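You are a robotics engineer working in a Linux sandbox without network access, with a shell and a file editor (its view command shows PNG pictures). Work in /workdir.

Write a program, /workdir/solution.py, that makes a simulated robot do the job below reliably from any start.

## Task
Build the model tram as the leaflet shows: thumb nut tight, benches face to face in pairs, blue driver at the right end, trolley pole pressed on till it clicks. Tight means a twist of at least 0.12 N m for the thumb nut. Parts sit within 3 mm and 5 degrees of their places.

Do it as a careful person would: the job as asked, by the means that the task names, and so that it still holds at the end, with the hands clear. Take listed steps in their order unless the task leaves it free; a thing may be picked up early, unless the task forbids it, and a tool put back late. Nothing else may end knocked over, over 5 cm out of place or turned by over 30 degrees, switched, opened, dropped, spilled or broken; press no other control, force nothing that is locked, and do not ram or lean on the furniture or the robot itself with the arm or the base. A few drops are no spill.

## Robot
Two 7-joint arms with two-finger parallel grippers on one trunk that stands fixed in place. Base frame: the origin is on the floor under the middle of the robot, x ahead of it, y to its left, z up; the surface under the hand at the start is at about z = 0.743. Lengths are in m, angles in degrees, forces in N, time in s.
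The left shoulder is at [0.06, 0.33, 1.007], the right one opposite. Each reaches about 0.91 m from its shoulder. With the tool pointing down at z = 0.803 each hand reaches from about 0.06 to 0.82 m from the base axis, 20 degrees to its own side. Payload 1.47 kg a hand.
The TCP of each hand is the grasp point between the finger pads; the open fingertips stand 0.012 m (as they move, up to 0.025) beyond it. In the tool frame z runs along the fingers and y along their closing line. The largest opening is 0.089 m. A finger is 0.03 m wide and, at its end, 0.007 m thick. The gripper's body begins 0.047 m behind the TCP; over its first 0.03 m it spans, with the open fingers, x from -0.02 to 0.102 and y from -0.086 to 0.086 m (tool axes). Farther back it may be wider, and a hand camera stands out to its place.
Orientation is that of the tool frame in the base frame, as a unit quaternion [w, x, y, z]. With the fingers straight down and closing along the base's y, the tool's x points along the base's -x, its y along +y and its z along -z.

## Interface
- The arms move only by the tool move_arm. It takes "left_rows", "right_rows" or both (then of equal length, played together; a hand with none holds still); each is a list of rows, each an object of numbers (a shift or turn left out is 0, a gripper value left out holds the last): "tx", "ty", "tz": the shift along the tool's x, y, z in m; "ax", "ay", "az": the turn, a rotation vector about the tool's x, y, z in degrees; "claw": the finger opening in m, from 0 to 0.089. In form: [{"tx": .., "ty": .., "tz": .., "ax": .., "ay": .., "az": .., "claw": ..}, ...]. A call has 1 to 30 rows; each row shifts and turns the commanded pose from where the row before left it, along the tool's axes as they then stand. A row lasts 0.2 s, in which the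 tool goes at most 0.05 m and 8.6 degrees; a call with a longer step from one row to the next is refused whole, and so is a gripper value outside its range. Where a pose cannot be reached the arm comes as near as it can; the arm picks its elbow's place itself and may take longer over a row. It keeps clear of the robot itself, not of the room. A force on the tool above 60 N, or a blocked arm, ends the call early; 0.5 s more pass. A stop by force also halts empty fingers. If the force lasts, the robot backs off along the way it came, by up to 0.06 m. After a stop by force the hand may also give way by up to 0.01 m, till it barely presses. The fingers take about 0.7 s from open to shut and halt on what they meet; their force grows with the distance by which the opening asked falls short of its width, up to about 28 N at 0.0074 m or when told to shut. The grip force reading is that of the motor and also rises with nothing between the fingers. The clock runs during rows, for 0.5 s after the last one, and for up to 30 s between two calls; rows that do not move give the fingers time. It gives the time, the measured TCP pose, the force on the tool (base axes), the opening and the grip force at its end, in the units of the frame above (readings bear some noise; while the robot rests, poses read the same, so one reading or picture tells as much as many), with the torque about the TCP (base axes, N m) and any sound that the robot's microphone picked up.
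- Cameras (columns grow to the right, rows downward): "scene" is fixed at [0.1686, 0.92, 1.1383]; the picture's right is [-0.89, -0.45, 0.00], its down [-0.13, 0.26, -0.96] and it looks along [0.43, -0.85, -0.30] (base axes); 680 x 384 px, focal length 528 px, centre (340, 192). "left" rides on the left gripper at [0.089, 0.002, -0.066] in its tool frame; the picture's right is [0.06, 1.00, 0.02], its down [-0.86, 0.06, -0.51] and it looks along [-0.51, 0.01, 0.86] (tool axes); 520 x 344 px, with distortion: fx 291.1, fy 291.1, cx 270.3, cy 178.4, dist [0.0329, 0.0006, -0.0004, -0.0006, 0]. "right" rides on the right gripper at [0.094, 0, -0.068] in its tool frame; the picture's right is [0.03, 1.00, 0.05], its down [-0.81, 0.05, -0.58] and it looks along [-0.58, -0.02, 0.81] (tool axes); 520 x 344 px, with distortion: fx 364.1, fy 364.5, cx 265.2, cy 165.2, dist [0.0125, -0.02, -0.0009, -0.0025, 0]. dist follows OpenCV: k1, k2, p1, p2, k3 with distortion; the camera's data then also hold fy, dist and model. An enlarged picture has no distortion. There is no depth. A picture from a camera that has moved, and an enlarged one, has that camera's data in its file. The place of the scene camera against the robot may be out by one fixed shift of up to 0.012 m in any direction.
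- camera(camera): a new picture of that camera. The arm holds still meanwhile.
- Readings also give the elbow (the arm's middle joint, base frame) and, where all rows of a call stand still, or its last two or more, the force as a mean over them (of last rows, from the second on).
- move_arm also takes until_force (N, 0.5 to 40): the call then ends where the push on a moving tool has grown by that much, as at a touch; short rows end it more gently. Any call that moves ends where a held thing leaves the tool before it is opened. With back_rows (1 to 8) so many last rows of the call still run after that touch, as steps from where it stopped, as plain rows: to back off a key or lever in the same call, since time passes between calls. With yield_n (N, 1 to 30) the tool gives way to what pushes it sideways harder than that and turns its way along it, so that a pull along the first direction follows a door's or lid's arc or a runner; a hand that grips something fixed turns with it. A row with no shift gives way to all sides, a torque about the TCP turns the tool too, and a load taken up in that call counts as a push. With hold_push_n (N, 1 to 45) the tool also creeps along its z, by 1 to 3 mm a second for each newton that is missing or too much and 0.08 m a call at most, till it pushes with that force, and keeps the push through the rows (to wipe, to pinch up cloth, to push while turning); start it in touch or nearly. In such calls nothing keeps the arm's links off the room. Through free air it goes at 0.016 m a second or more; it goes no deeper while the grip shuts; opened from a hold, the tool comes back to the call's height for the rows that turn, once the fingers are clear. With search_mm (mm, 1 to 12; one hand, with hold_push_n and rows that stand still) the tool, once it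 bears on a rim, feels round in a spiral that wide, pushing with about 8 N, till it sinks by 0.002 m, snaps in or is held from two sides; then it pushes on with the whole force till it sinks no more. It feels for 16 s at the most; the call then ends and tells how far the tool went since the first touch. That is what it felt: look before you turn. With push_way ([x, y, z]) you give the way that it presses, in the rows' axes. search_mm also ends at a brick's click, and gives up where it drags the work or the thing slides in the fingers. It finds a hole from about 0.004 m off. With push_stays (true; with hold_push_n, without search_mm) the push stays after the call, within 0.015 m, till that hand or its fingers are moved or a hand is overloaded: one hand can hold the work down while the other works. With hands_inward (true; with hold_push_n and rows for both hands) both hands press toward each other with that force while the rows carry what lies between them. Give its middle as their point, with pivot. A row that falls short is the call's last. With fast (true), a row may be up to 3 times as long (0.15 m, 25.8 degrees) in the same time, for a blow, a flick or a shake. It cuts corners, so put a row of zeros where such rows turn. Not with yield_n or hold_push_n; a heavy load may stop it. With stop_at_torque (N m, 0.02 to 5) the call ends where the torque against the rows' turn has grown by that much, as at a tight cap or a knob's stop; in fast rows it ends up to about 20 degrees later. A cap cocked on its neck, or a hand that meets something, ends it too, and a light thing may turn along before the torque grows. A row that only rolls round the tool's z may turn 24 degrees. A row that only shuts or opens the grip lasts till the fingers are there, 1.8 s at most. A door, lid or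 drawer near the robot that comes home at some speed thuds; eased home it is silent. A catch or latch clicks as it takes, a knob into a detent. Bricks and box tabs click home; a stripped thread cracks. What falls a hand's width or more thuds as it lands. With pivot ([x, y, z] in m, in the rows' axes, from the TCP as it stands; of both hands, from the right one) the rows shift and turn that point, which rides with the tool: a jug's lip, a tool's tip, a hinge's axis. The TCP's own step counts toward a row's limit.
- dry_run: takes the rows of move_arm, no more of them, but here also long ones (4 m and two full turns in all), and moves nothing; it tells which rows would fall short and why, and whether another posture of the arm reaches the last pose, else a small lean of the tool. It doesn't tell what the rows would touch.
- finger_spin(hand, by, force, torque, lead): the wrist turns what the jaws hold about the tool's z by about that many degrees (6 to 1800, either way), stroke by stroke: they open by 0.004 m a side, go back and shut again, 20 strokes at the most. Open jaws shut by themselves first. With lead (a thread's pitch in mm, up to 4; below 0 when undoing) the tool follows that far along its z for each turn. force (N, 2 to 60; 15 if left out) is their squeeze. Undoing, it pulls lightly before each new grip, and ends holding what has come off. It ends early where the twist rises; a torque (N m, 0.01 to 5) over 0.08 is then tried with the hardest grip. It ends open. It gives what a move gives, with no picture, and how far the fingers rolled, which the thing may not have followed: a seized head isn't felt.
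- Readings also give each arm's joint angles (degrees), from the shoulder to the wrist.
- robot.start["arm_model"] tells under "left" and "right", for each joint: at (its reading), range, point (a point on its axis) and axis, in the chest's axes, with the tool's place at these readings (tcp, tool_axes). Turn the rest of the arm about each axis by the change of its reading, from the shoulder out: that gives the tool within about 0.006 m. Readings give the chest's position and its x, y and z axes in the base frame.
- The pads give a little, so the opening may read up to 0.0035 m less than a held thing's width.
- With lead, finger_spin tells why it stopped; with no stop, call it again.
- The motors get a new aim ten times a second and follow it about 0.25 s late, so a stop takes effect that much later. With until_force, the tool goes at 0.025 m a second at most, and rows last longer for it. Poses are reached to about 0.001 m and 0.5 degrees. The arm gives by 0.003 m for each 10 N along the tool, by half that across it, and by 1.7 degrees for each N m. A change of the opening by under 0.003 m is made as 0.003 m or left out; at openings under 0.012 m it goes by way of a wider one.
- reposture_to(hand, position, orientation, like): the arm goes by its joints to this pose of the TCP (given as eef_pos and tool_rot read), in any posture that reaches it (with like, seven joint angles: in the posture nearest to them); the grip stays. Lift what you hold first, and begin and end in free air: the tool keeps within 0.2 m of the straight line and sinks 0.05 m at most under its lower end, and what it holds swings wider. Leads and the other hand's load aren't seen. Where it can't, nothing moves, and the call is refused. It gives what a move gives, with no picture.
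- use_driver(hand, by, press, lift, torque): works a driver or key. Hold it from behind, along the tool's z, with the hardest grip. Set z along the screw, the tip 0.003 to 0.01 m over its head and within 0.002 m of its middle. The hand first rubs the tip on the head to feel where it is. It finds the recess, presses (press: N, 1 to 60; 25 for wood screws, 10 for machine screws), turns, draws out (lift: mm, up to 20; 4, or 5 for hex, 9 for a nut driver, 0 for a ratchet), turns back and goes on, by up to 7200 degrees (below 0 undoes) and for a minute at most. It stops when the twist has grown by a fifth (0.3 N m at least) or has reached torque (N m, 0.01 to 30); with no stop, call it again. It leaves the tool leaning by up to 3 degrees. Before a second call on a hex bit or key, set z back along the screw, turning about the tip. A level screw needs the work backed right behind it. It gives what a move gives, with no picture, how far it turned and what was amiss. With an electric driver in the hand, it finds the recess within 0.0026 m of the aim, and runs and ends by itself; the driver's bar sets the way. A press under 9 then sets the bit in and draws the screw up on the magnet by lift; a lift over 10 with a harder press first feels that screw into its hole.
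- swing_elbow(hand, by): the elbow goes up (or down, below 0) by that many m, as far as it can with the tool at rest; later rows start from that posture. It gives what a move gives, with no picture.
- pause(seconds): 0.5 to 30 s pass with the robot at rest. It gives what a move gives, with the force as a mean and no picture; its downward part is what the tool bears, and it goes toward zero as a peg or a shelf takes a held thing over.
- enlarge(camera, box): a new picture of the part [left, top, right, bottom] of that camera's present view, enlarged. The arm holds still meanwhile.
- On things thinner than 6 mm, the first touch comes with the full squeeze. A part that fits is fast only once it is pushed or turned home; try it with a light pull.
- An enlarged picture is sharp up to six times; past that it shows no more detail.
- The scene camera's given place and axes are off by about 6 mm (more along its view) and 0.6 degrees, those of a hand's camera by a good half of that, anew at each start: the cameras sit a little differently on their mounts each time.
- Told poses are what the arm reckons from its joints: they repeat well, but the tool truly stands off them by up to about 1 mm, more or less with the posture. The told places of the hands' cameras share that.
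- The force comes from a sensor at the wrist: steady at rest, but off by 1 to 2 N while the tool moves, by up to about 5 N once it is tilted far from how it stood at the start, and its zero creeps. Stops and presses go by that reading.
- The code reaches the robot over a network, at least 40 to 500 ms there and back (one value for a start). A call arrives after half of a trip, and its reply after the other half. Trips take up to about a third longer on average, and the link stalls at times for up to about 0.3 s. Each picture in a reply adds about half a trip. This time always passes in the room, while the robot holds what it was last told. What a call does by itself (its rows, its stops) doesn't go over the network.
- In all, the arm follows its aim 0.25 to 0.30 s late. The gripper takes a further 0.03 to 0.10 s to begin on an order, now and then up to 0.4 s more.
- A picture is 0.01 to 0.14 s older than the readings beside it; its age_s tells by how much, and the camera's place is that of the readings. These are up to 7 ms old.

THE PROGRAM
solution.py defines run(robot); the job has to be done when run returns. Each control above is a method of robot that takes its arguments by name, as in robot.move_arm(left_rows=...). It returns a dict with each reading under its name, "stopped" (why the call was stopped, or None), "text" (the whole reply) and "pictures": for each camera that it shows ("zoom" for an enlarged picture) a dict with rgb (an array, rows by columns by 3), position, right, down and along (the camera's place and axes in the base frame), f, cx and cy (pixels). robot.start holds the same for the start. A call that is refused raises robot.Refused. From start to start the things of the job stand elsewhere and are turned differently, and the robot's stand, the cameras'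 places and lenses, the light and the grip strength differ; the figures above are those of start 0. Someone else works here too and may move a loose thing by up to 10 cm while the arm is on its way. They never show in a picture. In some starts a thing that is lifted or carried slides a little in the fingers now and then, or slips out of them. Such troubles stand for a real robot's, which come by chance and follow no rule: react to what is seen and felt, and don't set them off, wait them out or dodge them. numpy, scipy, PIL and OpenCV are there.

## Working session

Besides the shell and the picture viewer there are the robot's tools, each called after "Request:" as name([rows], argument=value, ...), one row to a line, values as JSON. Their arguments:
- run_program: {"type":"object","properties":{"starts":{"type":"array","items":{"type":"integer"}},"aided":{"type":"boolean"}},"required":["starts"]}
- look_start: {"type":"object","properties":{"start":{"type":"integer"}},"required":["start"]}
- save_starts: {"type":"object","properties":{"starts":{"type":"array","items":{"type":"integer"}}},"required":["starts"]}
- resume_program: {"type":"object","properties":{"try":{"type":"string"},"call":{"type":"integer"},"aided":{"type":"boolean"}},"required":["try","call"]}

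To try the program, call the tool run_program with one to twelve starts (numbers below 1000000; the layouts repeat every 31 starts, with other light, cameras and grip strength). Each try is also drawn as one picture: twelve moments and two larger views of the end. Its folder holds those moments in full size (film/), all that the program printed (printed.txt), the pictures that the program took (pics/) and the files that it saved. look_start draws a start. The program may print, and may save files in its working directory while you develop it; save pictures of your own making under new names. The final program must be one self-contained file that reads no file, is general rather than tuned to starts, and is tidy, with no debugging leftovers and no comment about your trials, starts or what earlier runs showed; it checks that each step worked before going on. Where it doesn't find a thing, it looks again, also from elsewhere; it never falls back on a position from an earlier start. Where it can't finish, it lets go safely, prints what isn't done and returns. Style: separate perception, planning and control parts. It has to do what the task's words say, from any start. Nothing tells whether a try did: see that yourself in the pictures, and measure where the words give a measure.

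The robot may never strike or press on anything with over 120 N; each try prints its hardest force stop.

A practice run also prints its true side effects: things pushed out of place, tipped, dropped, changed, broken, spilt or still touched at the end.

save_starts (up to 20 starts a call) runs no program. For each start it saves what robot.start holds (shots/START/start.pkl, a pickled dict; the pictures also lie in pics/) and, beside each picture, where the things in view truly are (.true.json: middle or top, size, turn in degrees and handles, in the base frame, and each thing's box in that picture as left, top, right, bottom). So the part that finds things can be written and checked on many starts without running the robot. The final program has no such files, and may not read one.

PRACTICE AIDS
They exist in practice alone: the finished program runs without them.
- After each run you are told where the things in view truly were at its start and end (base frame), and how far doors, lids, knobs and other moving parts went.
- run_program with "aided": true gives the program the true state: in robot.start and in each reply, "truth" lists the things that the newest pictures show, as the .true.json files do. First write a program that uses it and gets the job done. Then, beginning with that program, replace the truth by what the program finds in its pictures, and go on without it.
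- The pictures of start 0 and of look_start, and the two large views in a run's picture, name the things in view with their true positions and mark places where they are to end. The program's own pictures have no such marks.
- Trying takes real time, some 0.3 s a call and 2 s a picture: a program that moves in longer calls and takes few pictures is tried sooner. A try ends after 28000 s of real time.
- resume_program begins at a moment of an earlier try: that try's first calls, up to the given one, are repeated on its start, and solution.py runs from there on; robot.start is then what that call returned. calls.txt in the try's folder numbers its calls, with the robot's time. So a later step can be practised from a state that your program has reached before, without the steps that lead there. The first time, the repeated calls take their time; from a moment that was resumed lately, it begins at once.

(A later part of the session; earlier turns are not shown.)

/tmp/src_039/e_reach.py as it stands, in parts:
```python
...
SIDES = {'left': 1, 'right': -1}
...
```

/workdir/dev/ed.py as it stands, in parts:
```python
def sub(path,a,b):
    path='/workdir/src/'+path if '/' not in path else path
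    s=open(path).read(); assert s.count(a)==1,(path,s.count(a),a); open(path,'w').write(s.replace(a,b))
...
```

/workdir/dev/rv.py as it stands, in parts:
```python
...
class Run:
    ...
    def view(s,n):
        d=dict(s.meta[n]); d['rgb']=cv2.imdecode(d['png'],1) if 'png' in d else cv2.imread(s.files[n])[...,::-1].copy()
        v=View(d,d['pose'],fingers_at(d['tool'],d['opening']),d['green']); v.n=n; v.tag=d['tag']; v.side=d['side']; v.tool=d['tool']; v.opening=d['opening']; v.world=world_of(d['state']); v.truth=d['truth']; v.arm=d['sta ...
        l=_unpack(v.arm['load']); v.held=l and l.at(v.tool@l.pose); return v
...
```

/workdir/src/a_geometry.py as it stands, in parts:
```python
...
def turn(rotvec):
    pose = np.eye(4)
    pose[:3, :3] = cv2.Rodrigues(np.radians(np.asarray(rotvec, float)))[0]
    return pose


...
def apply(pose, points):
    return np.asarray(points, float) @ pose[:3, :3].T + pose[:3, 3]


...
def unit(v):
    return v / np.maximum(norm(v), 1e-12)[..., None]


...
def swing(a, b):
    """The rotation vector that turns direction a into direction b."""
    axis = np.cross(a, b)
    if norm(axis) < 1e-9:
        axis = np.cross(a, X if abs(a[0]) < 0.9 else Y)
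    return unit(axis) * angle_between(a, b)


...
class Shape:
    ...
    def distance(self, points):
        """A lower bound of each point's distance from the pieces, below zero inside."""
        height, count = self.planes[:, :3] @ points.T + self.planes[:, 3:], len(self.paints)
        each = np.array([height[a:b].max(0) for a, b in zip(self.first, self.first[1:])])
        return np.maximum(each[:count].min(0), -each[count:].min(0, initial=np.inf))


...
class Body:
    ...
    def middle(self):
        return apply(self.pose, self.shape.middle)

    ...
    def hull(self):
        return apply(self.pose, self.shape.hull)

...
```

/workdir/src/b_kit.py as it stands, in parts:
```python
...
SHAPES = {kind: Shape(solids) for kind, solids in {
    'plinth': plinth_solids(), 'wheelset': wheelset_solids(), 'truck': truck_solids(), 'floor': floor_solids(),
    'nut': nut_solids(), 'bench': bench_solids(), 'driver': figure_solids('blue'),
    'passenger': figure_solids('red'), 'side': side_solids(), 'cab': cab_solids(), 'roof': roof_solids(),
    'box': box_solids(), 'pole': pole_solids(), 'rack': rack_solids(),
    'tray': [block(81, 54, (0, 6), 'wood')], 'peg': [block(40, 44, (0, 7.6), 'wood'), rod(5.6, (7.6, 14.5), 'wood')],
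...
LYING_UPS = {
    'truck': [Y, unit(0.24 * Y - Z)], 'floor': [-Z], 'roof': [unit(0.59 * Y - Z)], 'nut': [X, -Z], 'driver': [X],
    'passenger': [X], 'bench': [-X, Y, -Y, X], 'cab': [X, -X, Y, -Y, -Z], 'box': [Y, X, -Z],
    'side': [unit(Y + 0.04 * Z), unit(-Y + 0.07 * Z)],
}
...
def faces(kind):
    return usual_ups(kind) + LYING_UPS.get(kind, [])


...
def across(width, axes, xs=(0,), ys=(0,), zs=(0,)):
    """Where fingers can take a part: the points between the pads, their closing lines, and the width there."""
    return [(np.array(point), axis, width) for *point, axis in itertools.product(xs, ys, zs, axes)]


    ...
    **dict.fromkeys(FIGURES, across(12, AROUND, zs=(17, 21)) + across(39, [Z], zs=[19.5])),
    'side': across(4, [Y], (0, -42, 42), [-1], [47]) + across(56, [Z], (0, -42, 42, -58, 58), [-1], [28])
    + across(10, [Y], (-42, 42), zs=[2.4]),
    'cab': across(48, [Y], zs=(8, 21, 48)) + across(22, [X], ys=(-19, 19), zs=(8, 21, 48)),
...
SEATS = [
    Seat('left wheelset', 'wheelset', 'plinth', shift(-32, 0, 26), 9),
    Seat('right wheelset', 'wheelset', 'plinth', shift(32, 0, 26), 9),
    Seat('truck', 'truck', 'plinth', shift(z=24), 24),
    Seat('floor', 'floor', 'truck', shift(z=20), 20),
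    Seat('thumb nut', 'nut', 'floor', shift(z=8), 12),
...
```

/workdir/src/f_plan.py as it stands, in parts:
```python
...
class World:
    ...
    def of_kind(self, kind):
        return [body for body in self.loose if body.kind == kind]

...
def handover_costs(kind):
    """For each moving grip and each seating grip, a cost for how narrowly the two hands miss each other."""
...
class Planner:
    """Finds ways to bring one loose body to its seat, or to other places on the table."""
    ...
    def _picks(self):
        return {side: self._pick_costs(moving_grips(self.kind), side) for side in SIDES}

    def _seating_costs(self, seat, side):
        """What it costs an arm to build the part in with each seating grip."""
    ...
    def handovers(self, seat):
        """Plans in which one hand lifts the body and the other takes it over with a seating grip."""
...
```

```bash
cd /workdir; sed -n '1,/^class Table/p' src/d_detect.py; sed -n 200,255p src/a_geometry.py
```

```text
# ======================================================================================
# Perception: recognising the things in a picture
# ======================================================================================

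def grown(mask, pixels):
    return cv2.dilate(mask.astype(np.uint8), np.ones((2 * pixels + 1,) * 2, np.uint8)) > 0


def stout(mask, pixels):
    """The parts of a mask that are thicker than some pixels each way."""
    return grown(~grown(~mask, pixels), pixels)


def silhouette(view, pixels):
    """The mask of the convex hull of some pixels."""
    mask = np.zeros(view.size[::-1], np.uint8)
    if len(pixels):
        cv2.fillConvexPoly(mask, cv2.convexHull(pixels.clip(-5000, 5000).astype(np.int32)), 1)
    return mask > 0


def pixel_grid(low, high, cell):
    return np.stack(np.meshgrid(*[np.arange(a, b + cell, cell) for a, b in zip(low, high)]), -1)


class Sketch:
    """A coarse drawing of the paints that a body would show in a view, and a ring around them."""

    def __init__(self, view, body, others=(), cells=36):
        corners = view.project(body.hull).clip(-2000, 2500)
        self.cell = max(1.0, 2 * body.shape.radius / max(view.pixel_size(body.middle), 0.02) / cells)
        self.grid = pixel_grid(corners.min(0) - 3 * self.cell, corners.max(0) + 3 * self.cell, self.cell)
        _, _, paint, owner = cast([body, *others], view.eye, view.rays(self.grid.reshape(-1, 2)))
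        self.paint, owner = paint.reshape(self.grid.shape[:2]), owner.reshape(self.grid.shape[:2])
        self.inside = owner == 0
        self.ring = grown(self.inside, 3) & ~grown(self.inside, 1)


class Evidence:
    """How well each paint would explain each pixel of a view, beside what is known to be there."""
    WARMER = np.float32([0.6, 0.15, -0.79])

    def __init__(self, view, known):
        self.view = view
        self.match = self._match_paints()
        fingers = [silhouette(view, view.project(apply(finger.pose, solid.points)))
                   for finger in view.fingers for solid in finger.shape.solids]
        self.open = ~grown(np.any(fingers, 0), int(view.f / 50))
        self.table = stout(self.open & (self.match[0] > 0.5), 2)
        ground = [np.argwhere(self.table)[:, ::-1], *[view.project(body.hull) for body in known if body.kind != 'leaflet']]
        self.within = ~grown(~silhouette(view, np.vstack(ground)), 2)
        self.explain(known)

    def _match_paints(self):
        rgb = cv2.GaussianBlur(self.view.soft, (0, 0), min(1.5, self.view.f / 1200))
        rgb *= (COLOURS['table'] / self.view.green).astype(np.float32)
        green = np.float32(COLOURS['table'])
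        share = rgb @ green / (green @ green)
        cast_off = rgb - share[..., None] * green
        off_green = norm(cast_off - 0.65 * dot(cast_off, self.WARMER) * self.WARMER) / (1.2 + 0.045 * norm(rgb))
        if (off_green < 0.6).mean() > 0.05:
            exposure = np.clip(np.median(share[off_green < 0.6]), 0.5, 2)
            rgb, share = rgb / exposure, share / exposure
        hue, light = tint(rgb), lightness(rgb)
        match = [1 / (1 + off_green ** 6 + (share / 1.9) ** 12 + (0.33 / (share + 0.01)) ** 8)]
        lit_table = match[0] / (1 + (0.55 / (share + 0.01)) ** 10)
        for paint_hue, paint_light in zip(TINTS[1:], LIGHTNESSES[1:]):
            depth = np.clip(hue @ paint_hue / (paint_hue @ paint_hue + 1e-6), 0.5, 1.4)
            miss = norm((hue - depth[..., None] * paint_hue) / (0.17 + np.array([0.12, 0.33]) * norm(paint_hue))) ** 2
            lighter = light - paint_light
            miss += (lighter / np.where(lighter > 0, 0.55, 0.95)) ** 2
            match.append((1 - lit_table) / (1 + (miss / 2) ** 2))
        return np.array(match, np.float32)

    def explain(self, known):
        """Works out which pixels the table and the known bodies leave unexplained."""
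        view, self.known = self.view, known
        grid = pixel_grid((0, 0), view.size, 3)
        depth, _, paint, owner = cast(self.known, view.eye, view.rays(grid.reshape(-1, 2)))
        rows, columns = ((np.arange(n) + 1) // 3 for n in view.size[::-1])
        self.depth, paint, owner = (a.reshape(grid.shape[:2])[rows][:, columns] for a in (depth, paint, owner))
        slack = int(np.clip(view.f / 250, 2, 8))
        expected = np.max([self.match[p] * grown(paint == p, slack) for p in np.unique(paint)], 0)
        printed = [number for number, body in enumerate(self.known) if body.kind == 'leaflet']
        expected[grown(np.isin(owner, printed), 3 * slack)] = 1
        self.covered = grown(owner >= 0, slack)
        explained = np.where(self.covered, np.maximum(np.minimum(1, 2.5 * expected), self.match[0]), expected)
        self.strange = (1 - explained) * self.open
        seeming = 0.4 * (1 - self.match[0]) + 0.6 * self.match
        self.gain = (seeming * self.strange + (1.4 * self.match - 1) * explained * ~self.covered) * self.open
        self.lead = self.gain + (self.match - expected) * explained * self.covered * self.open

    def blurred_lead(self, paints, spot, blur):
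        lead = np.zeros_like(self.lead)
        for paint in np.unique(paints):
            lead[paint] = cv2.blur(self.lead[paint], (int(3 * blur / self.view.pixel_size(spot)) | 1,) * 2)
        return lead

    def blobs(self):
        """The pixels of each unexplained patch on the table, the largest first."""
        mask = self.within & (self.strange > 0.5)
        mask = cv2.morphologyEx(mask.astype(np.uint8), cv2.MORPH_CLOSE, np.ones((3, 3), np.uint8))
        labels = cv2.connectedComponents(mask)[1]
        kept = labels[stout(mask > 0, int(np.clip(self.view.f / 200, 2, 12)))]
        return sorted((np.argwhere(labels == k)[:, ::-1] for k in np.unique(kept)), key=len, reverse=True)

    def main_blobs(self):
        """The blobs that show whole, or in the middle of the picture."""
        return [blob for blob in self.blobs() if self.wholeness(blob) > 0.9 or self.view.shows(blob, self.view.size / 3).any()]

    def sharpness(self, blob):
        """The share of a blob's free border that is a sharp edge; it is small for a shadow."""
        mask, light = self.mask(blob), np.log(cv2.GaussianBlur(self.view.soft, (0, 0), 1) + 10)
        edges = grown(np.hypot(*[norm(slope) for slope in np.gradient(light, axis=(0, 1))]) > 0.085, 3)
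        border = grown(mask, 1) & (mask == 0) & ~grown(self.covered, 4)
        return (edges & border).sum() / (border.sum() + 10)

    def mask(self, blob):
        mask = np.zeros_like(self.strange)
        mask[blob[:, 1], blob[:, 0]] = 1
        return mask

    def wholeness(self, blob):
        """The share of a blob's border that is not cut off by a finger or by the picture's edge."""
        mask = np.pad(self.mask(blob), 5)
        return np.pad(self.open, 5)[grown(mask, 5) & ~grown(mask, 4)].mean()

    def is_worth_a_look(self, blob, spot):
        """Whether a blob is whole, of a part's size at least, and still unexplained."""
        area = self.strange[blob[:, 1], blob[:, 0]].sum()
        return area > 0.4 * len(blob) and area * self.view.pixel_size(spot) ** 2 > 60 and self.wholeness(blob) > 0.8

    def denies(self, body):
        """Whether a body should show, but does not."""
        score, shown = self.rate(body)
        return shown > 0.9 and score < (-0.7 if body.kind == 'stray' else 0.3)

    def levels(self, blob, table_level):
        """The heights of the level surfaces that lie behind a blob."""
        rays = self.view.rays(blob[::1 + len(blob) // 300])
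        depth, normal, _, owner = cast(self.known, self.view.eye, rays)
        heights = np.where(owner < 0, table_level, self.view.eye[2] + depth * rays[:, 2])[normal[:, 2] > 0.99]
        values, counts = np.unique(heights.round(1), return_counts=True)
        return [values[k] for k in np.argsort(-counts)[:3] if counts[k] > 0.1 * len(heights)] or [table_level]

    def _cells(self, image, grid, cell):
        image = cv2.blur(image, (int(cell) | 1,) * 2)
        return self.view.sample(grid, image) * self.view.shows(grid)

    def slide(self, body, blob, cache):
        """The body slid along its level to where it best explains a blob, and its score there."""
        view, sketch = self.view, Sketch(self.view, body)
        key = round(sketch.cell, 1)
        if key not in cache:
            grid = pixel_grid(blob.min(0) - 44 * sketch.cell, blob.max(0) + 44 * sketch.cell, sketch.cell)
            cache[key] = grid, *(self._cells(image, grid, sketch.cell) for image in (self.mask(blob), self.strange)), {}
        grid, own, strange, gains = cache[key]

        def summed(image, mask):
            return cv2.matchTemplate(image, mask.astype(np.float32), cv2.TM_CCORR)

        area = max(sketch.inside.sum(), 1)
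        score = -0.4 * summed(strange, sketch.ring) / max(sketch.ring.sum(), 1)
        for paint in np.unique(sketch.paint[sketch.inside]):
            if paint not in gains:
                gains[paint] = self._cells(self.gain[paint], grid, sketch.cell)
            score += summed(gains[paint], sketch.inside & (sketch.paint == paint)) / area
        covered = summed(own, sketch.inside)
        score = np.where(covered < 0.1 * area, -1, score + 0.4 * covered / max(own.sum(), 1))
        row, column = np.unravel_index(score.argmax(), score.shape)
        middle = view.on_level(view.project(body.middle) + grid[row, column] - sketch.grid[0, 0], body.middle[2])
        return score.max(), body.at(shift(*(middle - body.middle)) @ body.pose)

    def beside(self, body):
        return [other for other in self.known if not body.is_same(other)]

    def rate(self, body):
        """How well a body's paints match what shows of it, and which share of it shows."""
        sketch = Sketch(self.view, body, self.beside(body), 64)
        pixels = np.clip(np.rint(sketch.grid).astype(int), 0, self.view.size - 1)
        at = pixels[..., 1], pixels[..., 0]
        shown = self.view.shows(sketch.grid) & self.open[at]
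        inside, ring = sketch.inside & shown, sketch.ring & shown
        if not inside.any():
            return 0.0, 0.0
        match = self.match[(sketch.paint, *at)]
        agree = 0.4 + 0.6 * match - 1.4 * self.match[0][at] * (1 - match)
        score = agree[inside].mean() - 0.4 * self.strange[at][ring].sum() / max(ring.sum(), 1)
        return score, inside.sum() / Sketch(self.view, body, (), 64).inside.sum()


def coverage(view, body, blob):
    """The share of a blob that lies within a body's outline."""
    return silhouette(view, view.project(body.hull))[blob[:, 1], blob[:, 0]].mean()


class Sighting:
    """A guess at a body, fitted to views and judged by its edges and its paints."""

    def __init__(self, evidences, body, freedom=None, reach=None):
        if freedom is None:
            freedom = RESTING if body.pose[2, 2] > 0.999 else LYING
        self.fit = Fit(body, [evidence.view for evidence in evidences], evidences[0].beside(body), freedom,
                       reach or max(3.0, 0.08 * body.shape.radius))
        self.body = self.fit.body
        paints, shown = np.array([evidence.rate(self.body) for evidence in evidences]).T
        self.paints, self.shown = paints @ shown / (shown.sum() + 1e-6), shown.max()
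        self.score = (self.paints + self.fit.quality) / 2
        self.is_sound = self.shown > 0.5 and self.score > (0.5 if body.kind in VARIANTS else 0.62)


def guesses(evidence, blob, kinds, levels):
    """Bodies that rest in their usual way and may explain a blob, with their scores, the best first."""
    view, cache, found = evidence.view, {}, []
    for kind, level in itertools.product(kinds, levels):
        for up in usual_ups(kind):
            height = Body(kind, resting(kind, up, 0, Z * level)).middle[2]
            spot = np.r_[view.on_level(blob.mean(0), height)[:2], level]
            sketch = Sketch(view, Body(kind, resting(kind, up, 45, spot)))
            if sketch.inside.sum() * sketch.cell ** 2 > 5 * len(blob):
                continue

            def tried(yaw, spot):
                return *evidence.slide(Body(kind, resting(kind, up, yaw, spot)), blob, cache), yaw

            full = 30 if kind in ROUND else 360 if kind in ONE_WAY else 180
            coarse = [tried(yaw, spot) for yaw in range(0, full, 6 if kind == 'pole' else 20)]
            peaks = [c for k, c in enumerate(coarse) if c[0] >= max(coarse[k - 1][0], coarse[(k + 1) % len(coarse)][0])]
            for best in sorted(peaks, key=lambda c: -c[0])[:2]:
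                for step in (8, 3) if best[0] > 0.1 else ():
                    there = np.r_[best[1].middle[:2], level]
                    best = max((tried(best[2] + k * step, there) for k in (-1, 0, 1)), key=lambda c: c[0])
                found.append(best[:2])
    return sorted(found, key=lambda guess: -guess[0])


def identify(evidence, blob, kinds, table_level):
    """The bodies that best explain a blob: one thing, or the rack with what stands in it."""
    def merit(sighting):
        return sighting.score + 0.25 * min(0.8, coverage(evidence.view, sighting.body, blob))

    sightings = []
    for _, guess in guesses(evidence, blob, kinds, evidence.levels(blob, table_level))[:6]:
        variants = [Sighting([evidence], Body(guess.kind, guess.pose, shape), reach=7) for shape in VARIANTS.get(guess.kind, ())]
        sightings += variants or [Sighting([evidence], guess)]
    best = max((sighting for sighting in sightings if sighting.is_sound), key=merit, default=None)
    return best.body.members() if best and merit(best) > 0.8 else []


def recognise(evidence, kinds, table_level):
    """The bodies that a view leaves unexplained; each then counts as known in it."""
    found, barren = [], set()
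    while len(found) < 8 and len(barren) < 5:
        blobs = [blob for blob in evidence.main_blobs() if tuple(blob[0]) not in barren]
        if not blobs:
            break
        bodies = identify(evidence, blobs[0], kinds, table_level)
        bodies = [body for body in bodies if not any(body.is_same(other) for other in evidence.known)]
        if not bodies:
            barren.add(tuple(blobs[0][0]))
            continue
        found += bodies
        evidence.explain(evidence.known + bodies)
    return found


def find_again(evidence, body):
    """The best sighting of a large body that may have been pushed away and turned."""
    tries = [(2, body)]
    for blob in evidence.blobs()[:2]:
        cache = {}
        tries += [evidence.slide(body.at(body.pose @ turn(Z * yaw)), blob, cache) for yaw in range(-60, 61, 4)]
    return max((Sighting([evidence], moved) for _, moved in sorted(tries, key=lambda t: -t[0])[:5]), key=lambda s: s.score)


def stray(view, blob, level):
    """A body that stands for a blob which is none of the known things."""
    centre, size, yaw = cv2.minAreaRect(view.on_level(blob, level)[:, :2].astype(np.float32))
    shape = Shape([block(size[0] + 1, size[1] + 1, (0, min(60, 5 + 1.5 * min(size))), 'wood')])
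    return Body('stray', shift(*centre, level) @ turn(Z * yaw), shape)


def mark_strength(view, body, others):
    """How much the marked strip of a body differs from the plain one; None where they do not show."""
    colours = []
    for xs, y, zs in MARKS[body.kind]:
        points = apply(body.pose, [(x, y, z) for x in xs for z in zs])
        pixels = view.project(points)
        depth = cast([body, *others, *view.fingers], view.eye, unit(points - view.eye))[0]
        seen = view.shows(pixels, 2) & (depth > norm(points - view.eye) - 2.5)
        if seen.sum() < 15:
            return None
        colours.append(view.sample(pixels[None, seen])[0].mean(0))
    return norm(tint(colours[0]) - tint(colours[1]))


def straight_edge(points):
    """The frame in the middle of the longest line of points across the robot's front."""
    def lined_up(yaw):
        local = apply(turn(Z * -yaw), points)
        depth = np.sort(local[:, 0])
        start = depth[np.argmax(np.searchsorted(depth, depth + 14) - np.arange(len(depth)))]
        return local[np.abs(local[:, 0] - start - 7) <= 7]

    yaw = max(np.arange(-50, 50, 0.5), key=lambda yaw: len(lined_up(yaw)) - lined_up(yaw)[:, 0].std() * 5)
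    return turn(Z * yaw) @ shift(*np.median(lined_up(yaw), 0))


class Table:

    def distance(self, points):
        """A lower bound of each point's distance from the pieces, below zero inside."""
        height, count = self.planes[:, :3] @ points.T + self.planes[:, 3:], len(self.paints)
        each = np.array([height[a:b].max(0) for a, b in zip(self.first, self.first[1:])])
        return np.maximum(each[:count].min(0), -each[count:].min(0, initial=np.inf))


class Assembly(Shape):
    """The shape of several bodies that move as one."""

    def __init__(self, members):
        super().__init__([solid.moved(body.pose, k) for k, body in enumerate(members) for solid in body.shape.solids])
        self.members = members


class Body:
    """A shape at a pose."""

    def __init__(self, kind, pose, shape=None):
        self.kind, self.pose, self.shape = kind, pose, shape or SHAPES[kind]
        self.examined = False

    def at(self, pose):
        return Body(self.kind, pose, self.shape)

    def members(self):
        if isinstance(self.shape, Assembly):
            return [member.at(self.pose @ member.pose) for member in self.shape.members]
        return [self]

    def is_same(self, other):
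        return self.kind == other.kind and norm(self.middle - other.middle) < 11

    @property
    def middle(self):
        return apply(self.pose, self.shape.middle)

    @property
    def hull(self):
        return apply(self.pose, self.shape.hull)

    def surroundings(self, margin):
        return (self.hull[:, None] + margin * np.vstack([np.eye(3), -np.eye(3)])).reshape(-1, 3)


def cast(bodies, eye, rays):
    """Distance, normal, paint and body number (-1 for none) of each ray's first hit."""
    depth, normal = np.full(len(rays), 1e5), np.tile(Z, (len(rays), 1))
    paint, owner = np.full(len(rays), PAINT['table']), np.full(len(rays), -1)
    for number, body in enumerate(bodies):
        rotation = body.pose[:3, :3]
        d, n, p = body.shape.cast(apply(inv(body.pose), eye), rays @ rotation)
        first = d < depth
        depth[first], normal[first], paint[first], owner[first] = d[first], n[first] @ rotation.T, p[first], number
    return depth, normal, paint, owner
```

```bash
cd /workdir; cat dev/rv.py dev/ed.py dev/lg.sh; ls; ls runs 2>/dev/null | tail -20
```

```text
# run views: from rv import *; R=Run('016'); v=R.view(246); v.world, v.arm
from lib import *
def _unpack(p):
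    if not p: return None
    b=Body(p[0],p[1].copy(),p[2] and Shape([Solid(*s) for s in p[2]])); b.examined=p[3]; return b
def world_of(st):
    t=Table(0); w=World(t); w.loose=[_unpack(p) for p in st['loose']]; w.model={k:_unpack(p) for k,p in st['model'].items()}; w.reserved=[_unpack(p) for p in st['reserved']]
    t.level,t.frame,t.low,t.high,l=st['table']; t.leaflet=_unpack(l); return w
class Run:
    def __init__(s,name):
        s.dir=sorted(glob.glob(f'/workdir/runs/{name}') or glob.glob(f'/workdir/runs/{name}*'))[0]; s.meta={d['n']:d for d in pickle.load(open(s.dir+'/views.pkl','rb'))}; s.states=pickle.load(open(s.dir+'/states.pkl','rb'))
        fs=sorted(glob.glob(s.dir+'/pics/*zoom.png'),key=lambda f:int(os.path.basename(f).split('_')[0])); s.files=dict(zip(s.meta,fs[len(fs)-len(s.meta):]))
        if abs(len(fs)-len(s.meta))>1: print('pictures',len(fs),'views',len(s.meta))
    def view(s,n):
        d=dict(s.meta[n]); d['rgb']=cv2.imdecode(d['png'],1) if 'png' in d else cv2.imread(s.files[n])[...,::-1].copy()
        v=View(d,d['pose'],fingers_at(d['tool'],d['opening']),d['green']); v.n=n; v.tag=d['tag']; v.side=d['side']; v.tool=d['tool']; v.opening=d['opening']; v.world=world_of(d['state']); v.truth=d['truth']; v.arm=d['state']['arms'][v.side]
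        l=_unpack(v.arm['load']); v.held=l and l.at(v.tool@l.pose); return v
if __name__=='__main__':
    R=Run(sys.argv[1]); ims=[]; ns=[]
    for a in sys.argv[2:]:
        if '-' in a: lo,hi=map(int,a.split('-')); ns+=[n for n in R.meta if lo<=n<=hi]
        else: ns.append(int(a))
    for n in ns:
        v=R.view(n); im=overlay(v,[] if os.environ.get('RAW') else [b for b in v.world.bodies()+[v.held] if b and b.kind!='leaflet'],scale=1,text=f'{n} {v.tag} {v.side}')
        k=float(os.environ.get('K',1)); ims.append(cv2.resize(im,None,fx=k,fy=k,interpolation=cv2.INTER_AREA))
    sheet(ims,min(len(ims),int(3/k)))
def sub(path,a,b):
    path='/workdir/src/'+path if '/' not in path else path
    s=open(path).read(); assert s.count(a)==1,(path,s.count(a),a); open(path,'w').write(s.replace(a,b))
def between(path,a,b,new):
    path='/workdir/src/'+path if '/' not in path else path
    s=open(path).read(); i=s.index(a); j=s.index(b,i) if b else len(s); open(path,'w').write(s[:i]+new+s[j:])
#!/bin/bash
# lg.sh RUN lo hi [exclude-regex] [width]
awk -F'[][ ]' -v a=$2 -v b=$3 '$2>=a && $2<=b' /workdir/runs/$1/log.txt | grep -v -E "settled|reposture|${4:-XXXX}" | sed 's/  */ /g; s/array//g; s/\[ /[/g' | cut -c1-${5:-170}
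dev
pics
runs
shots
solution.py
src
start0
036_start37
036_start8
036_start9
037_start36
038_start36
039_start11
039_start35
039_start36
039_start37
039_start8
039_start9
040_start36
041_start36
042_start36
043_start13
043_start14
043_start15
043_start16
043_start17
043_start18
```

```bash
cd /workdir; grep -h TABLE runs/043_start1*/log.txt | awk 'NR%2==0' | cut -c1-150; dev/lg.sh 043_start16 1095 1135 | head -40; echo; dev/lg.sh 043_start17 740 900 "fit |note" | head -40
```

```text
[97 139s] TABLE 0.0 [ 326.27 -142.16] [   0.   -503.68] [759.67 798.09] [932.38 -30.97 878.8 ]
[98 152s] TABLE 3.0 [337.31  30.09] [   0.   -617.56] [759.02 685.01] [931.78  51.99 886.37]
[94 149s] TABLE -6.5 [356.95 157.04] [   0.   -877.61] [771.52 425.06] [ 903.62 -209.28  882.31]
[98 153s] TABLE 3.5 [335.35  37.82] [   0.   -613.82] [760.91 694.4 ] [921.6  125.11 887.52]
[94 137s] TABLE 1.0 [336.38  36.92] [   0.   -578.84] [763.88 726.22] [922.54  50.83 884.2 ]
[91 131s] TABLE -3.0 [427.01  54.5 ] [   0.   -749.46] [757.7  549.57] [998.54   0.7  884.68]
[1099 1894s] PIN pole [803. -220. 751.] 12 (([801., -220., 751.]), ([0.18, 0.98, 0.02])) 0.82
[1099 1894s] PLAN trolley pole right pole [801. -220. 751.] skew 0 cost 27.7 w2.3 lean 24 up [0.2 1. 0. ] [580. -349. 755.] [0.2 1. 0. ] to 24
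[1103 1907s] fit _fit_or_forget pole q=0.66 n=364 [0.07 -0.09 -0.04 0. 0. -0.52]
[1107 1914s] grasp 4.1/2.3 [-0.06 0. 0.19 -0. -0.27 0. ] [0.4 0.1 -0.1]
[1111 1921s] fit check_load pole q=0.79 n=234 [-0.22 0.33 -0.09 0.16 0.99 -0.25]
[1111 1921s] fit check_load pole q=0.81 n=269 [0.75 0.19 2.65 0.17 8.11 0.17]
[1113 1925s] felt True 4.97 above goal; xy [0.07 -0.63] F [0.3 -0.1 -0.4]
[1113 1925s] note pole [560. -321. 751.] -99 [0.17 0.99 0.02]
[1115 1928s] PLAN trolley pole left pole [560. -321. 751.] skew 0 cost 12.9 w2.3 lean 38 up [0.2 1. 0. ] handover
[1122 1943s] fit _fit_or_forget pole q=0.88 n=330 [1.89 0.64 -0.03 0. -0. 0.21]
[1126 1950s] grasp 4.1/2.3 [-0.26 0. -0.04 -0. -0.15 0. ] [-0.7 0.1 -0.2]
[1128 1952s] fit check_load pole q=0.80 n=288 [-0.37 -0.44 -0.02 0.06 0.1 0.02]
[1128 1952s] fit check_load pole q=0.82 n=313 [-0.86 -0.29 1.17 0.52 1.53 -0.3 ]
[1130 1959s] < move_arm stopped in row 30 (left hand): the held thing left the tool; the commanded pose is now the measured one
[1130 1959s] SETBACK the pole slipped out of the fingers 1
[1131 1961s] < move_arm heard: thud

[751 1238s] grasp 4.0/4 [-0.11 0. -0.26 0. 0.02 0. ] [-0.1 -0.5 0.3]
[755 1244s] DROPPED side [539. 220. 853.] 6 11
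[755 1244s] SETBACK the side slipped out of the fingers 1
[775 1273s] PIN side [559. 282. 750.] 51 (([562., 270., 752.]), ([0.08, -0.99, 0.07])) 0.84
[787 1296s] PIN side [562. 270. 752.] 12 (([562., 270., 752.]), ([0.08, -0.99, 0.06])) 0.85
[791 1308s] mark side 1.3080459
[791 1308s] PLAN near side left side [524. 343. 771.] skew 0 cost 0.0 w4 lean 0 up [0. -0. 1.] seat
[799 1321s] grasp 4.0/4 [-0.67 0. 0.31 0. -0.04 0. ] [-1. 0.3 0.4]
[809 1339s] felt True 3.30 above goal; xy [-0.09 -0.55] F [-0.8 -0.4 0.8]
[810 1345s] slipped in: F [-1.1 -0.5 0.3] at [-1. -1.15 -0.44]
[811 1346s] felt True 4.56 above goal; xy [-0.71 0.65] F [-1.1 -0.1 0.5]
[811 1346s] HEIGHT near side -0.44 F [-1.1 -0.1 0.5] T [0.05 -0.09 0. ] off [-0.81 -0.85 -0.44]
[814 1349s] PLAN far side left side [562. 270. 751.] skew 0 cost 16.8 w56 lean 6 up [0.1 -1. 0.1] [440. 172. 745.] [0. -1. 0.1] to 4
[822 1362s] grasp 56.0/56 [0.29 0. 0.04 0. 0.2 0. ] [-0.9 -0.2 0.5]
[829 1375s] felt True 4.60 above goal; xy [0.96 -0.41] F [-0.8 0.1 0.2]
[843 1394s] PIN side [441. 200. 747.] 12 (([441., 200., 743.]), ([-0. , -1. , -0.09])) 0.87
[848 1406s] mark side 1.4452561
[851 1413s] END real 1372 cpu 153 elbow -0.3721
```

```bash
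cd /workdir/dev; cat lib.py | head -40; cat > t25.py <<'E'
from lib import *
from scipy.spatial import ConvexHull, Delaunay
for kind in [*LYING_UPS,'pole','wheelset']:
    sh=SHAPES[kind]; g=np.stack(np.meshgrid(*[np.linspace(a,b,60) for a,b in zip(sh.low,sh.high)]),-1).reshape(-1,3); com=g[sh.distance(g)<0].mean(0)
    H=ConvexHull(sh.hull); seen={}
    for eq,simp in zip(H.equations,H.simplices): seen.setdefault(tuple(eq.round(2)+0),set()).update(simp)
    out=[]
    for eq,idx in seen.items():
        n=unit(np.array(eq[:3])); R=turn(swing(-n,Z)); P=apply(R,sh.hull[list(idx)])[:,:2]; c=apply(R,com)[:2]
        try: h2=ConvexHull(P)
        except Exception: continue
        m=-(h2.equations[:,:2]@c+h2.equations[:,2]).max()
        if m>0.3: out.append((tuple(-n.round(2)+0),round(np.degrees(np.arctan2(m,-(n@com+eq[3]))))))
    print(kind,com.round(1),[tuple(u.round(2)) for u in faces(kind)],'\n   ',out[:12])
E
python3 t25.py | sed 's/np.float64//g'
```

```text
import sys, pickle, glob, time, os
np_files=os.environ.get('SRC')
def _load(files):
    for f in files: exec(compile(open(f).read(),f,'exec'),globals())
if os.path.exists('/workdir/src/b_kit.py') and not os.environ.get('M0'): _load(sorted(glob.glob('/workdir/src/*.py')))
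else: _load(['/workdir/src/a_geometry.py','/workdir/dev/models0.py','/workdir/src/c_fit.py'])
np.set_printoptions(precision=2,suppress=True,linewidth=200)
def campose(pic):
    P=np.eye(4); U,_,Vt=np.linalg.svd(np.array([pic['right'],pic['down'],pic['along']]).T); P[:3,:3]=U@Vt; P[:3,3]=np.array(pic['position'])*1000; return P
def overlay(view,bodies,others=(),scale=2,text=''):
    im=(255*(view.rgb[...,::-1]/255.)**.6).astype('u1'); im=cv2.resize(im,None,fx=scale,fy=scale,interpolation=cv2.INTER_CUBIC)
    for b in bodies:
        fing=view.fingers; view.fingers=[f for f in fing if f is not b]
        t=Trace(view,b,[o for o in [*bodies,*others] if o is not b],1.3); view.fingers=fing
        if not len(t.points): continue
        s=t.support(b.pose)
        for p,q in zip(t.pixels,s):
            x,y=np.rint((p+.5)*scale-.5).astype(int); im[y:y+1+(scale>1),x:x+1+(scale>1)]=(0,255,0) if q>.5 else (255,0,255)
    cv2.putText(im,text,(3,12),0,0.45,(0,255,255),1)
    return im
def sheet(ims,cols,name='a'):
    H=max(i.shape[0] for i in ims); W=max(i.shape[1] for i in ims)
    ims=[np.pad(i,((0,H-i.shape[0]),(0,W-i.shape[1]),(0,0))) for i in ims]
    while len(ims)%cols: ims.append(ims[0]*0)
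    cv2.imwrite('/workdir/dev/v/'+name+'.png',np.vstack([np.hstack(ims[i:i+cols]) for i in range(0,len(ims),cols)]))
def load_views(path):
    out=[]
    for d in pickle.load(open(path,'rb')):
        d['rgb']=cv2.imdecode(d['png'],1); v=View(d,d['pose'],fingers_at(d['tool'],d['opening'])); v.tag=d['tag']; v.side=v.hand=d['side']; v.told=d['pose']; v.tool=d['tool']; out.append(v)
    return out
truck [ 0.  -0.  13.6] [((0.0), (0.0), (1.0)), ((0.0), (1.0), (0.0)), ((0.0), (0.23), (-0.97))] 
    [(((0.0), (1.0), (0.0)), 14), (((-1.0), (0.0), (0.0)), 7), (((1.0), (0.0), (0.0)), 7), (((0.0), (-1.0), (0.0)), 14), (((0.0), (0.0), (1.0)), 61), (((0.0), (-0.25), (-0.97)), 5), (((0.0), (0.25), (-0.97)), 5), (((0.0), (0.0), (-1.0)), 9)]
floor [ 0.  -0.   3.1] [((0.0), (0.0), (1.0)), ((-0.0), (-0.0), (-1.0))] 
    [(((0.0), (0.0), (1.0)), 84), (((0.0), (1.0), (0.0)), 6), (((-1.0), (0.0), (0.0)), 2), (((1.0), (0.0), (0.0)), 2), (((0.0), (-1.0), (0.0)), 6), (((0.0), (0.0), (-1.0)), 80)]
roof [ 0.  -0.   9.9] [((0.0), (0.0), (1.0)), ((0.0), (0.51), (-0.86))] 
    [(((0.0), (-0.51), (-0.86)), 21), (((0.0), (0.51), (-0.86)), 21), (((0.0), (1.0), (0.0)), 6), (((-1.0), (0.0), (0.0)), 2), (((0.0), (-1.0), (0.0)), 6), (((1.0), (0.0), (0.0)), 2), (((0.0), (0.0), (1.0)), 60), (((0.0), (0.0), (-1.0)), 5)]
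nut [-0.   0.   7.8] [((0.0), (0.0), (1.0)), ((1.0), (0.0), (0.0)), ((-0.0), (-0.0), (-1.0))] 
    [(((-0.7), (0.0), (0.72)), 3), (((0.56), (-0.37), (0.74)), 3), (((-0.65), (0.13), (0.75)), 4), (((-0.56), (0.37), (0.74)), 3), (((0.37), (-0.56), (0.74)), 3), (((-0.37), (-0.56), (0.74)), 3), (((0.0), (0.7), (0.72)), 3), (((0.13), (0.65), (0.75)), 4), (((0.65), (-0.13), (0.75)), 4), (((0.7), (0.0), (0.72)), 3), (((-0.65), (-0.13), (0.75)), 4), (((-0.56), (-0.37), (0.74)), 3)]
driver [-0.   0.  17.5] [((0.0), (0.0), (1.0)), ((1.0), (0.0), (0.0))] 
    [(((0.83), (0.56), (0.0)), 11), (((0.56), (0.83), (0.0)), 11), (((-0.83), (-0.56), (0.0)), 11), (((-0.56), (-0.83), (0.0)), 11), (((-0.98), (-0.2), (0.0)), 11), (((-0.98), (0.2), (0.0)), 11), (((-0.56), (0.83), (0.0)), 11), (((-0.83), (0.56), (0.0)), 11), (((0.2), (0.98), (0.0)), 11), (((-0.2), (0.98), (0.0)), 11), (((-0.2), (-0.98), (0.0)), 11), (((0.98), (0.2), (0.0)), 11)]
passenger [-0.   0.  17.5] [((0.0), (0.0), (1.0)), ((1.0), (0.0), (0.0))] 
    [(((0.83), (0.56), (0.0)), 11), (((0.56), (0.83), (0.0)), 11), (((-0.83), (-0.56), (0.0)), 11), (((-0.56), (-0.83), (0.0)), 11), (((-0.98), (-0.2), (0.0)), 11), (((-0.98), (0.2), (0.0)), 11), (((-0.56), (0.83), (0.0)), 11), (((-0.83), (0.56), (0.0)), 11), (((0.2), (0.98), (0.0)), 11), (((-0.2), (0.98), (0.0)), 11), (((-0.2), (-0.98), (0.0)), 11), (((0.98), (0.2), (0.0)), 11)]
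bench [-1.1 -0.   9.9] [((0.0), (0.0), (1.0)), ((-1.0), (-0.0), (-0.0)), ((0.0), (1.0), (0.0)), ((-0.0), (-1.0), (-0.0)), ((1.0), (0.0), (0.0))] 
    [(((0.0), (1.0), (0.0)), 13), (((-1.0), (0.0), (0.0)), 17), (((0.0), (-1.0), (0.0)), 13), (((1.0), (0.0), (0.0)), 22), (((-0.75), (0.0), (-0.66)), 13), (((0.0), (0.0), (1.0)), 26)]
cab [ 3.6  0.  20.2] [((0.0), (0.0), (1.0)), ((1.0), (0.0), (0.0)), ((-1.0), (-0.0), (-0.0)), ((0.0), (1.0), (0.0)), ((-0.0), (-1.0), (-0.0)), ((-0.0), (-0.0), (-1.0))] 
    [(((-1.0), (0.0), (-0.04)), 4), (((0.0), (0.0), (1.0)), 20), (((1.0), (0.0), (0.0)), 54), (((0.0), (0.0), (-1.0)), 12), (((0.0), (-1.0), (0.0)), 18), (((0.0), (1.0), (0.0)), 18)]
box [0.  0.  8.1] [((0.0), (0.0), (1.0)), ((0.0), (1.0), (0.0)), ((1.0), (0.0), (0.0)), ((-0.0), (-0.0), (-1.0))] 
    [(((1.0), (0.0), (0.0)), 24), (((0.0), (0.0), (-1.0)), 36), (((0.0), (-1.0), (0.0)), 25), (((0.0), (0.0), (1.0)), 36), (((0.0), (1.0), (0.0)), 25), (((-1.0), (0.0), (0.0)), 24)]
side [ 0.  -0.8 21.2] [((0.0), (0.0), (1.0)), ((0.0), (1.0), (0.04)), ((0.0), (-1.0), (0.07))] 
    [(((0.0), (0.0), (1.0)), 11), (((0.0), (0.0), (-1.0)), 3), (((0.0), (1.0), (-0.04)), 78), (((-1.0), (0.0), (0.0)), 3), (((1.0), (0.0), (0.0)), 3), (((0.0), (-1.0), (-0.08)), 75)]
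pole [-1.6  0.   8.3] [((0.17), (-0.99), (0.02)), ((0.17), (0.99), (0.02))] 
    [(((0.17), (-0.99), (0.0)), 2), (((-0.12), (-0.89), (-0.45)), 4), (((-0.45), (0.06), (-0.89)), 3), (((-0.12), (0.89), (-0.45)), 4), (((0.17), (0.99), (0.0)), 2), (((0.52), (-0.68), (0.52)), 5), (((0.52), (0.68), (0.52)), 5), (((-0.45), (-0.06), (-0.89)), 3), (((-0.79), (-0.61), (0.0)), 2), (((-0.61), (-0.79), (0.0)), 1), (((-0.92), (-0.38), (0.0)), 4), (((-0.99), (-0.13), (0.0)), 6)]
wheelset [0. 0. 0.] [((0.0), (0.0), (1.0))] 
    [(((0.16), (0.0), (0.99)), 9), (((0.99), (0.0), (0.16)), 9), (((0.89), (0.0), (0.45)), 9), (((0.99), (0.0), (-0.16)), 9), (((0.89), (0.0), (-0.45)), 9), (((-0.16), (0.0), (0.99)), 9), (((-0.89), (0.0), (-0.45)), 9), (((-0.99), (0.0), (-0.16)), 9), (((0.71), (0.0), (-0.71)), 9), (((0.71), (0.0), (0.71)), 9), (((0.45), (0.0), (0.89)), 9), (((-0.99), (0.0), (0.16)), 9)]
```

```bash
cd /workdir/dev; python3 - <<'E'
from ed import *
sub('b_kit.py',"'side': [unit(Y + 0.04 * Z), unit(-Y + 0.07 * Z)]","'side': [unit(Y - 0.04 * Z), unit(-Y - 0.08 * Z)]")
E
cat > t26.py <<'E'
from rv import *
R=Run('043_start17'); n=max(R.meta); v=R.view(n); w=v.world; print(n,v.tag,w.table.level,[ (b.kind,b.middle.round()) for b in w.loose])
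seat=[s for s in SEATS if s.name=='far side'][0]; b=w.of_kind('side')[0]; print(b.pose, b.hull[:,2].min(), b.hull[:,2].max())
P=Planner(w,b)
for s in SIDES: print(s,np.isfinite(P._picks[s]).sum(),P._seating_costs(seat,s))
print(np.isfinite(handover_costs('side')).sum(0))
print(len(P.handovers(seat)))
E
python3 t26.py; ../dev/lg.sh 043_start17 826 860; tail -5 ../runs/043_start17/printed.txt
```

```text
848 _read_mark 739.7008399153672 [('cab', array([704.,  88., 768.])), ('box', array([514., 115., 748.])), ('peg', array([ 684., -201.,  747.])), ('box', array([ 621., -116.,  748.])), ('pole', array([715., -76., 748.])), ('rack', array([502., 348., 744.])), ('roof', array([840., 344., 755.])), ('tray', array([416., 505., 743.])), ('cab', array([ 446., -259.,  768.])), ('side', array([441., 200., 743.]))]
[[  1.     0.    -0.01 440.69]
 [  0.01  -0.09   1.   171.79]
 [ -0.    -1.    -0.09 745.65]
 [  0.     0.     0.     1.  ]] 739.7008399153672 750.6481112659244
left 0 [0. 0.]
right 0 [inf inf]
[1596 1575]
0
[827 1370s] fit check_load side q=0.78 n=980 [0.35 -0.22 0.19 -0.09 0.02 0.18]
[827 1370s] fit check_load side q=0.81 n=972 [-0.03 -0.11 0.93 -0.66 -0.53 0.29]
[829 1375s] felt True 4.60 above goal; xy [0.96 -0.41] F [-0.8 0.1 0.2]
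[829 1375s] note side [441. 200. 747.] 0 [0. -1. 0.07]
[843 1394s] PIN side [441. 200. 747.] 12 (([441., 200., 743.]), ([-0. , -1. , -0.09])) 0.87
[848 1406s] fit _fit_or_forget side q=0.68 n=1139 [0.2 -0.18 -0.28 0. -0. -0.01]
[848 1406s] mark side 1.4452561
[848 1406s] fit _read_mark side q=0.72 n=1137 [-0. -0.08 -0.21 0. -0. -0.01]
[851 1413s] END real 1372 cpu 153 elbow -0.3721
Setback: the driver slipped out of the fingers
Setback: the driver slipped out of the fingers
Setback: the side slipped out of the fingers
Giving up: no side can be reached
Not done: far side, right cab, left cab, roof, right destination box, left destination box, trolley pole
```

```bash
cd /workdir/dev; cat t21.py; sed -n 1,40p t10.py
```

```text
# righting plans from every face, in a saved world: t21.py kinds
from rv import *
R=Run('036_start9'); rng=np.random.default_rng(int(os.environ.get('SEED',0)))
EXTRA={'bench':[unit(np.array([-15.5,0,-12]))],'nut':[unit(np.array([.67,0,.74]))],'driver':[-Z],'truck':[X],'floor':[Y],'roof':[Y],'side':[-Z],'pole':[Z]}
for kind in sys.argv[1:]:
    seat=[s for s in SEATS if s.kind==kind][0]; t=time.time(); n=len(moving_grips(kind).poses); handover_costs(kind); print(kind,n,'grips',f'{time.time()-t:.0f}s')
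    st=[s for n,s in sorted(R.states.items()) if len(s['model'])==SEATS.index(seat)+1][0]
    for up in faces(kind)+EXTRA.get(kind,[]):
        W=world_of(st); b=W.of_kind(kind)[0]; goals,_=Planner(W,b).spots(up); goals=goals[goals[:,0,3]<700]; b.pose=goals[rng.integers(len(goals))]; out=[]; t=time.time()
        for it in range(6):
            b.pose=at_rest(b,W.table.level); p=next(Planner(W,b).plans(seat),None)
            if not p: out.append('NONE'); break
            l1=angle_between((b.pose@p.grip)[:3,2],-Z)
            if p.ending is not None: out.append(f'{p.side[0]} seat'); break
            l2=angle_between((p.goal@p.grip)[:3,2],-Z); pts=apply(inv(p.grip),b.shape.skin); depth=tip_length(p.width)-pts[(np.abs(pts[:,0])<14.5)&(np.abs(pts[:,1])>p.width/2-.45),2].min(initial=99)
            out.append(f'{p.side[0]} c{p.cost:.0f} w{p.width} d{depth:.0f} {l1:.0f}>{l2:.0f} '+('hand' if p.onward else str(p.goal[2,:3].round(1))))
            if p.onward: break
            ups=[apply(l,u) for u in faces(kind) for l in likenesses(kind)]; u=max(ups,key=lambda u:u@p.goal[2,:3]); b.pose=p.goal; b.pose=nudge(b.pose,np.r_[0,0,0,swing(p.goal[:3,:3]@u,Z)],b.middle); b.pose=shift(z=W.table.level-b.hull[:,2].min())@b.pose
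        print('  ',up.round(1),f'{time.time()-t:.0f}s',' | '.join(out),flush=True)
# planner over all layouts (truth only: no nut, pole, fixtures)
from t5 import *
def fake_world(s):
    B=true_bodies(s); z=[b for b in B if b.kind=='floor'][0].pose[2,3]
    T=Table(z); T.frame=shift(min(b.hull[:,0].min() for b in B)-30); T.low=np.array([0,min(-640,min(b.hull[:,1].min() for b in B)-70)]); T.high=np.array([760,max(640,max(b.hull[:,1].max() for b in B)+70)])
    for b in B: b.pose[2,3]=z-b.shape.low[2]+(4 if b.kind=='side' else 0)
    W=World(T); W.loose=B; S=W.of_kind('side'); P=S[0].pose.copy(); P[:3,3]=(S[0].pose[:3,3]+S[1].pose[:3,3])/2-4*Z; B.append(Body('rack',P))
    return W
if __name__=='__main__':
  for s in map(int,sys.argv[1:]):
    t=time.time(); W=fake_world(s); pl=W.of_kind('plinth')[0]; out=[]
    places,costs=work_places(W,pl); k=costs.argmin()
    out.append(f'plinth {pl.middle[:2].round()} c{costs[0]:.1f}')
    if k:
        way=[b for b in W.loose if b is not pl and in_the_way(b,places[k:k+1])[0]]
        out.append(f'-> {places[k][:2,3]} c{costs[k]:.1f} clear {[b.kind for b in way]}')
        W.reserved=[Body('stray',places[k],Shape([block(300,150,(0,5),'wood')]))]
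        for b in way:
            P=Planner(W,b); m=P.moves(*P.spots(Z))
            if m: b.pose=m[0].goal
            else: out.append('CANNOT CLEAR')
        m=Planner(W,pl).moves(places[k:k+1],np.zeros(1)); out.append(f'move {m[0].cost:.1f}' if m else 'NO MOVE'); pl.pose=places[k]; W.reserved=[]
    W.loose.remove(pl); W.model['plinth']=pl
    for seat in SEATS:
        txt=''
        for it in range(3):
            ps=[p for b in W.of_kind(seat.kind) for p in Planner(W,b).direct(seat)] or [p for b in W.of_kind(seat.kind) for p in itertools.islice(Planner(W,b).plans(seat),1)]
            if not ps:
                if W.of_kind(seat.kind): txt+='NONE'
                break
            p=min(ps,key=lambda p:p.cost); txt+=p.side[0].upper()+f'{p.cost:.0f}'
            if p.goal is None or p.onward: W.loose.remove(p.body); txt+='H' if p.onward else ''; break
            txt+=f'(lean{angle_between((p.body.pose@p.grip)[:3,2],-Z):.0f})>'; p.body.pose=p.goal
        if '>' in txt or 'NONE' in txt or 'H' in txt: out.append(seat.kind+':'+txt)
        W.model[seat.name]=Body(seat.kind,W.place_of(seat))
    print(s,f'{time.time()-t:.0f}s',' '.join(out),flush=True)
```

```bash
cd /workdir/dev; python3 - <<'E'
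from ed import *
sub('b_kit.py',"""across(4, [Y], (0, -42, 42), [-1], [47]) + across(56, [Z], (0, -42, 42, -58, 58), [-1], [28])
    + across(10, [Y], (-42, 42), zs=[2.4]),""","""across(4, [Y], (0, -42, 42), [-1], [47]) + across(10, [Y], (-42, 42), zs=[2.4])
    + across(56, [unit(Z - 0.08 * Y)], (0, -42, 42, -58, 58), [-1], [28]) + across(56, [unit(Z + 0.04 * Y)], (0, -42, 42, -58, 58), zs=[28]),""")
E
python3 t26.py | tail -4; timeout 550 python3 t21.py side
```

```text
left 24 [0. 0.]
right 24 [inf inf]
[2526 2509]
8
side 5007 grips 3s
   [0. 0. 1.] 0s r seat
   [ 0.  1. -0.] 2s r c8 w56 d9 0>52 hand
   [-0.  -1.  -0.1] 2s r c8 w56 d9 0>40 hand
   [-0. -0. -1.] 8s l c14 w10 d16 15>80 hand
```

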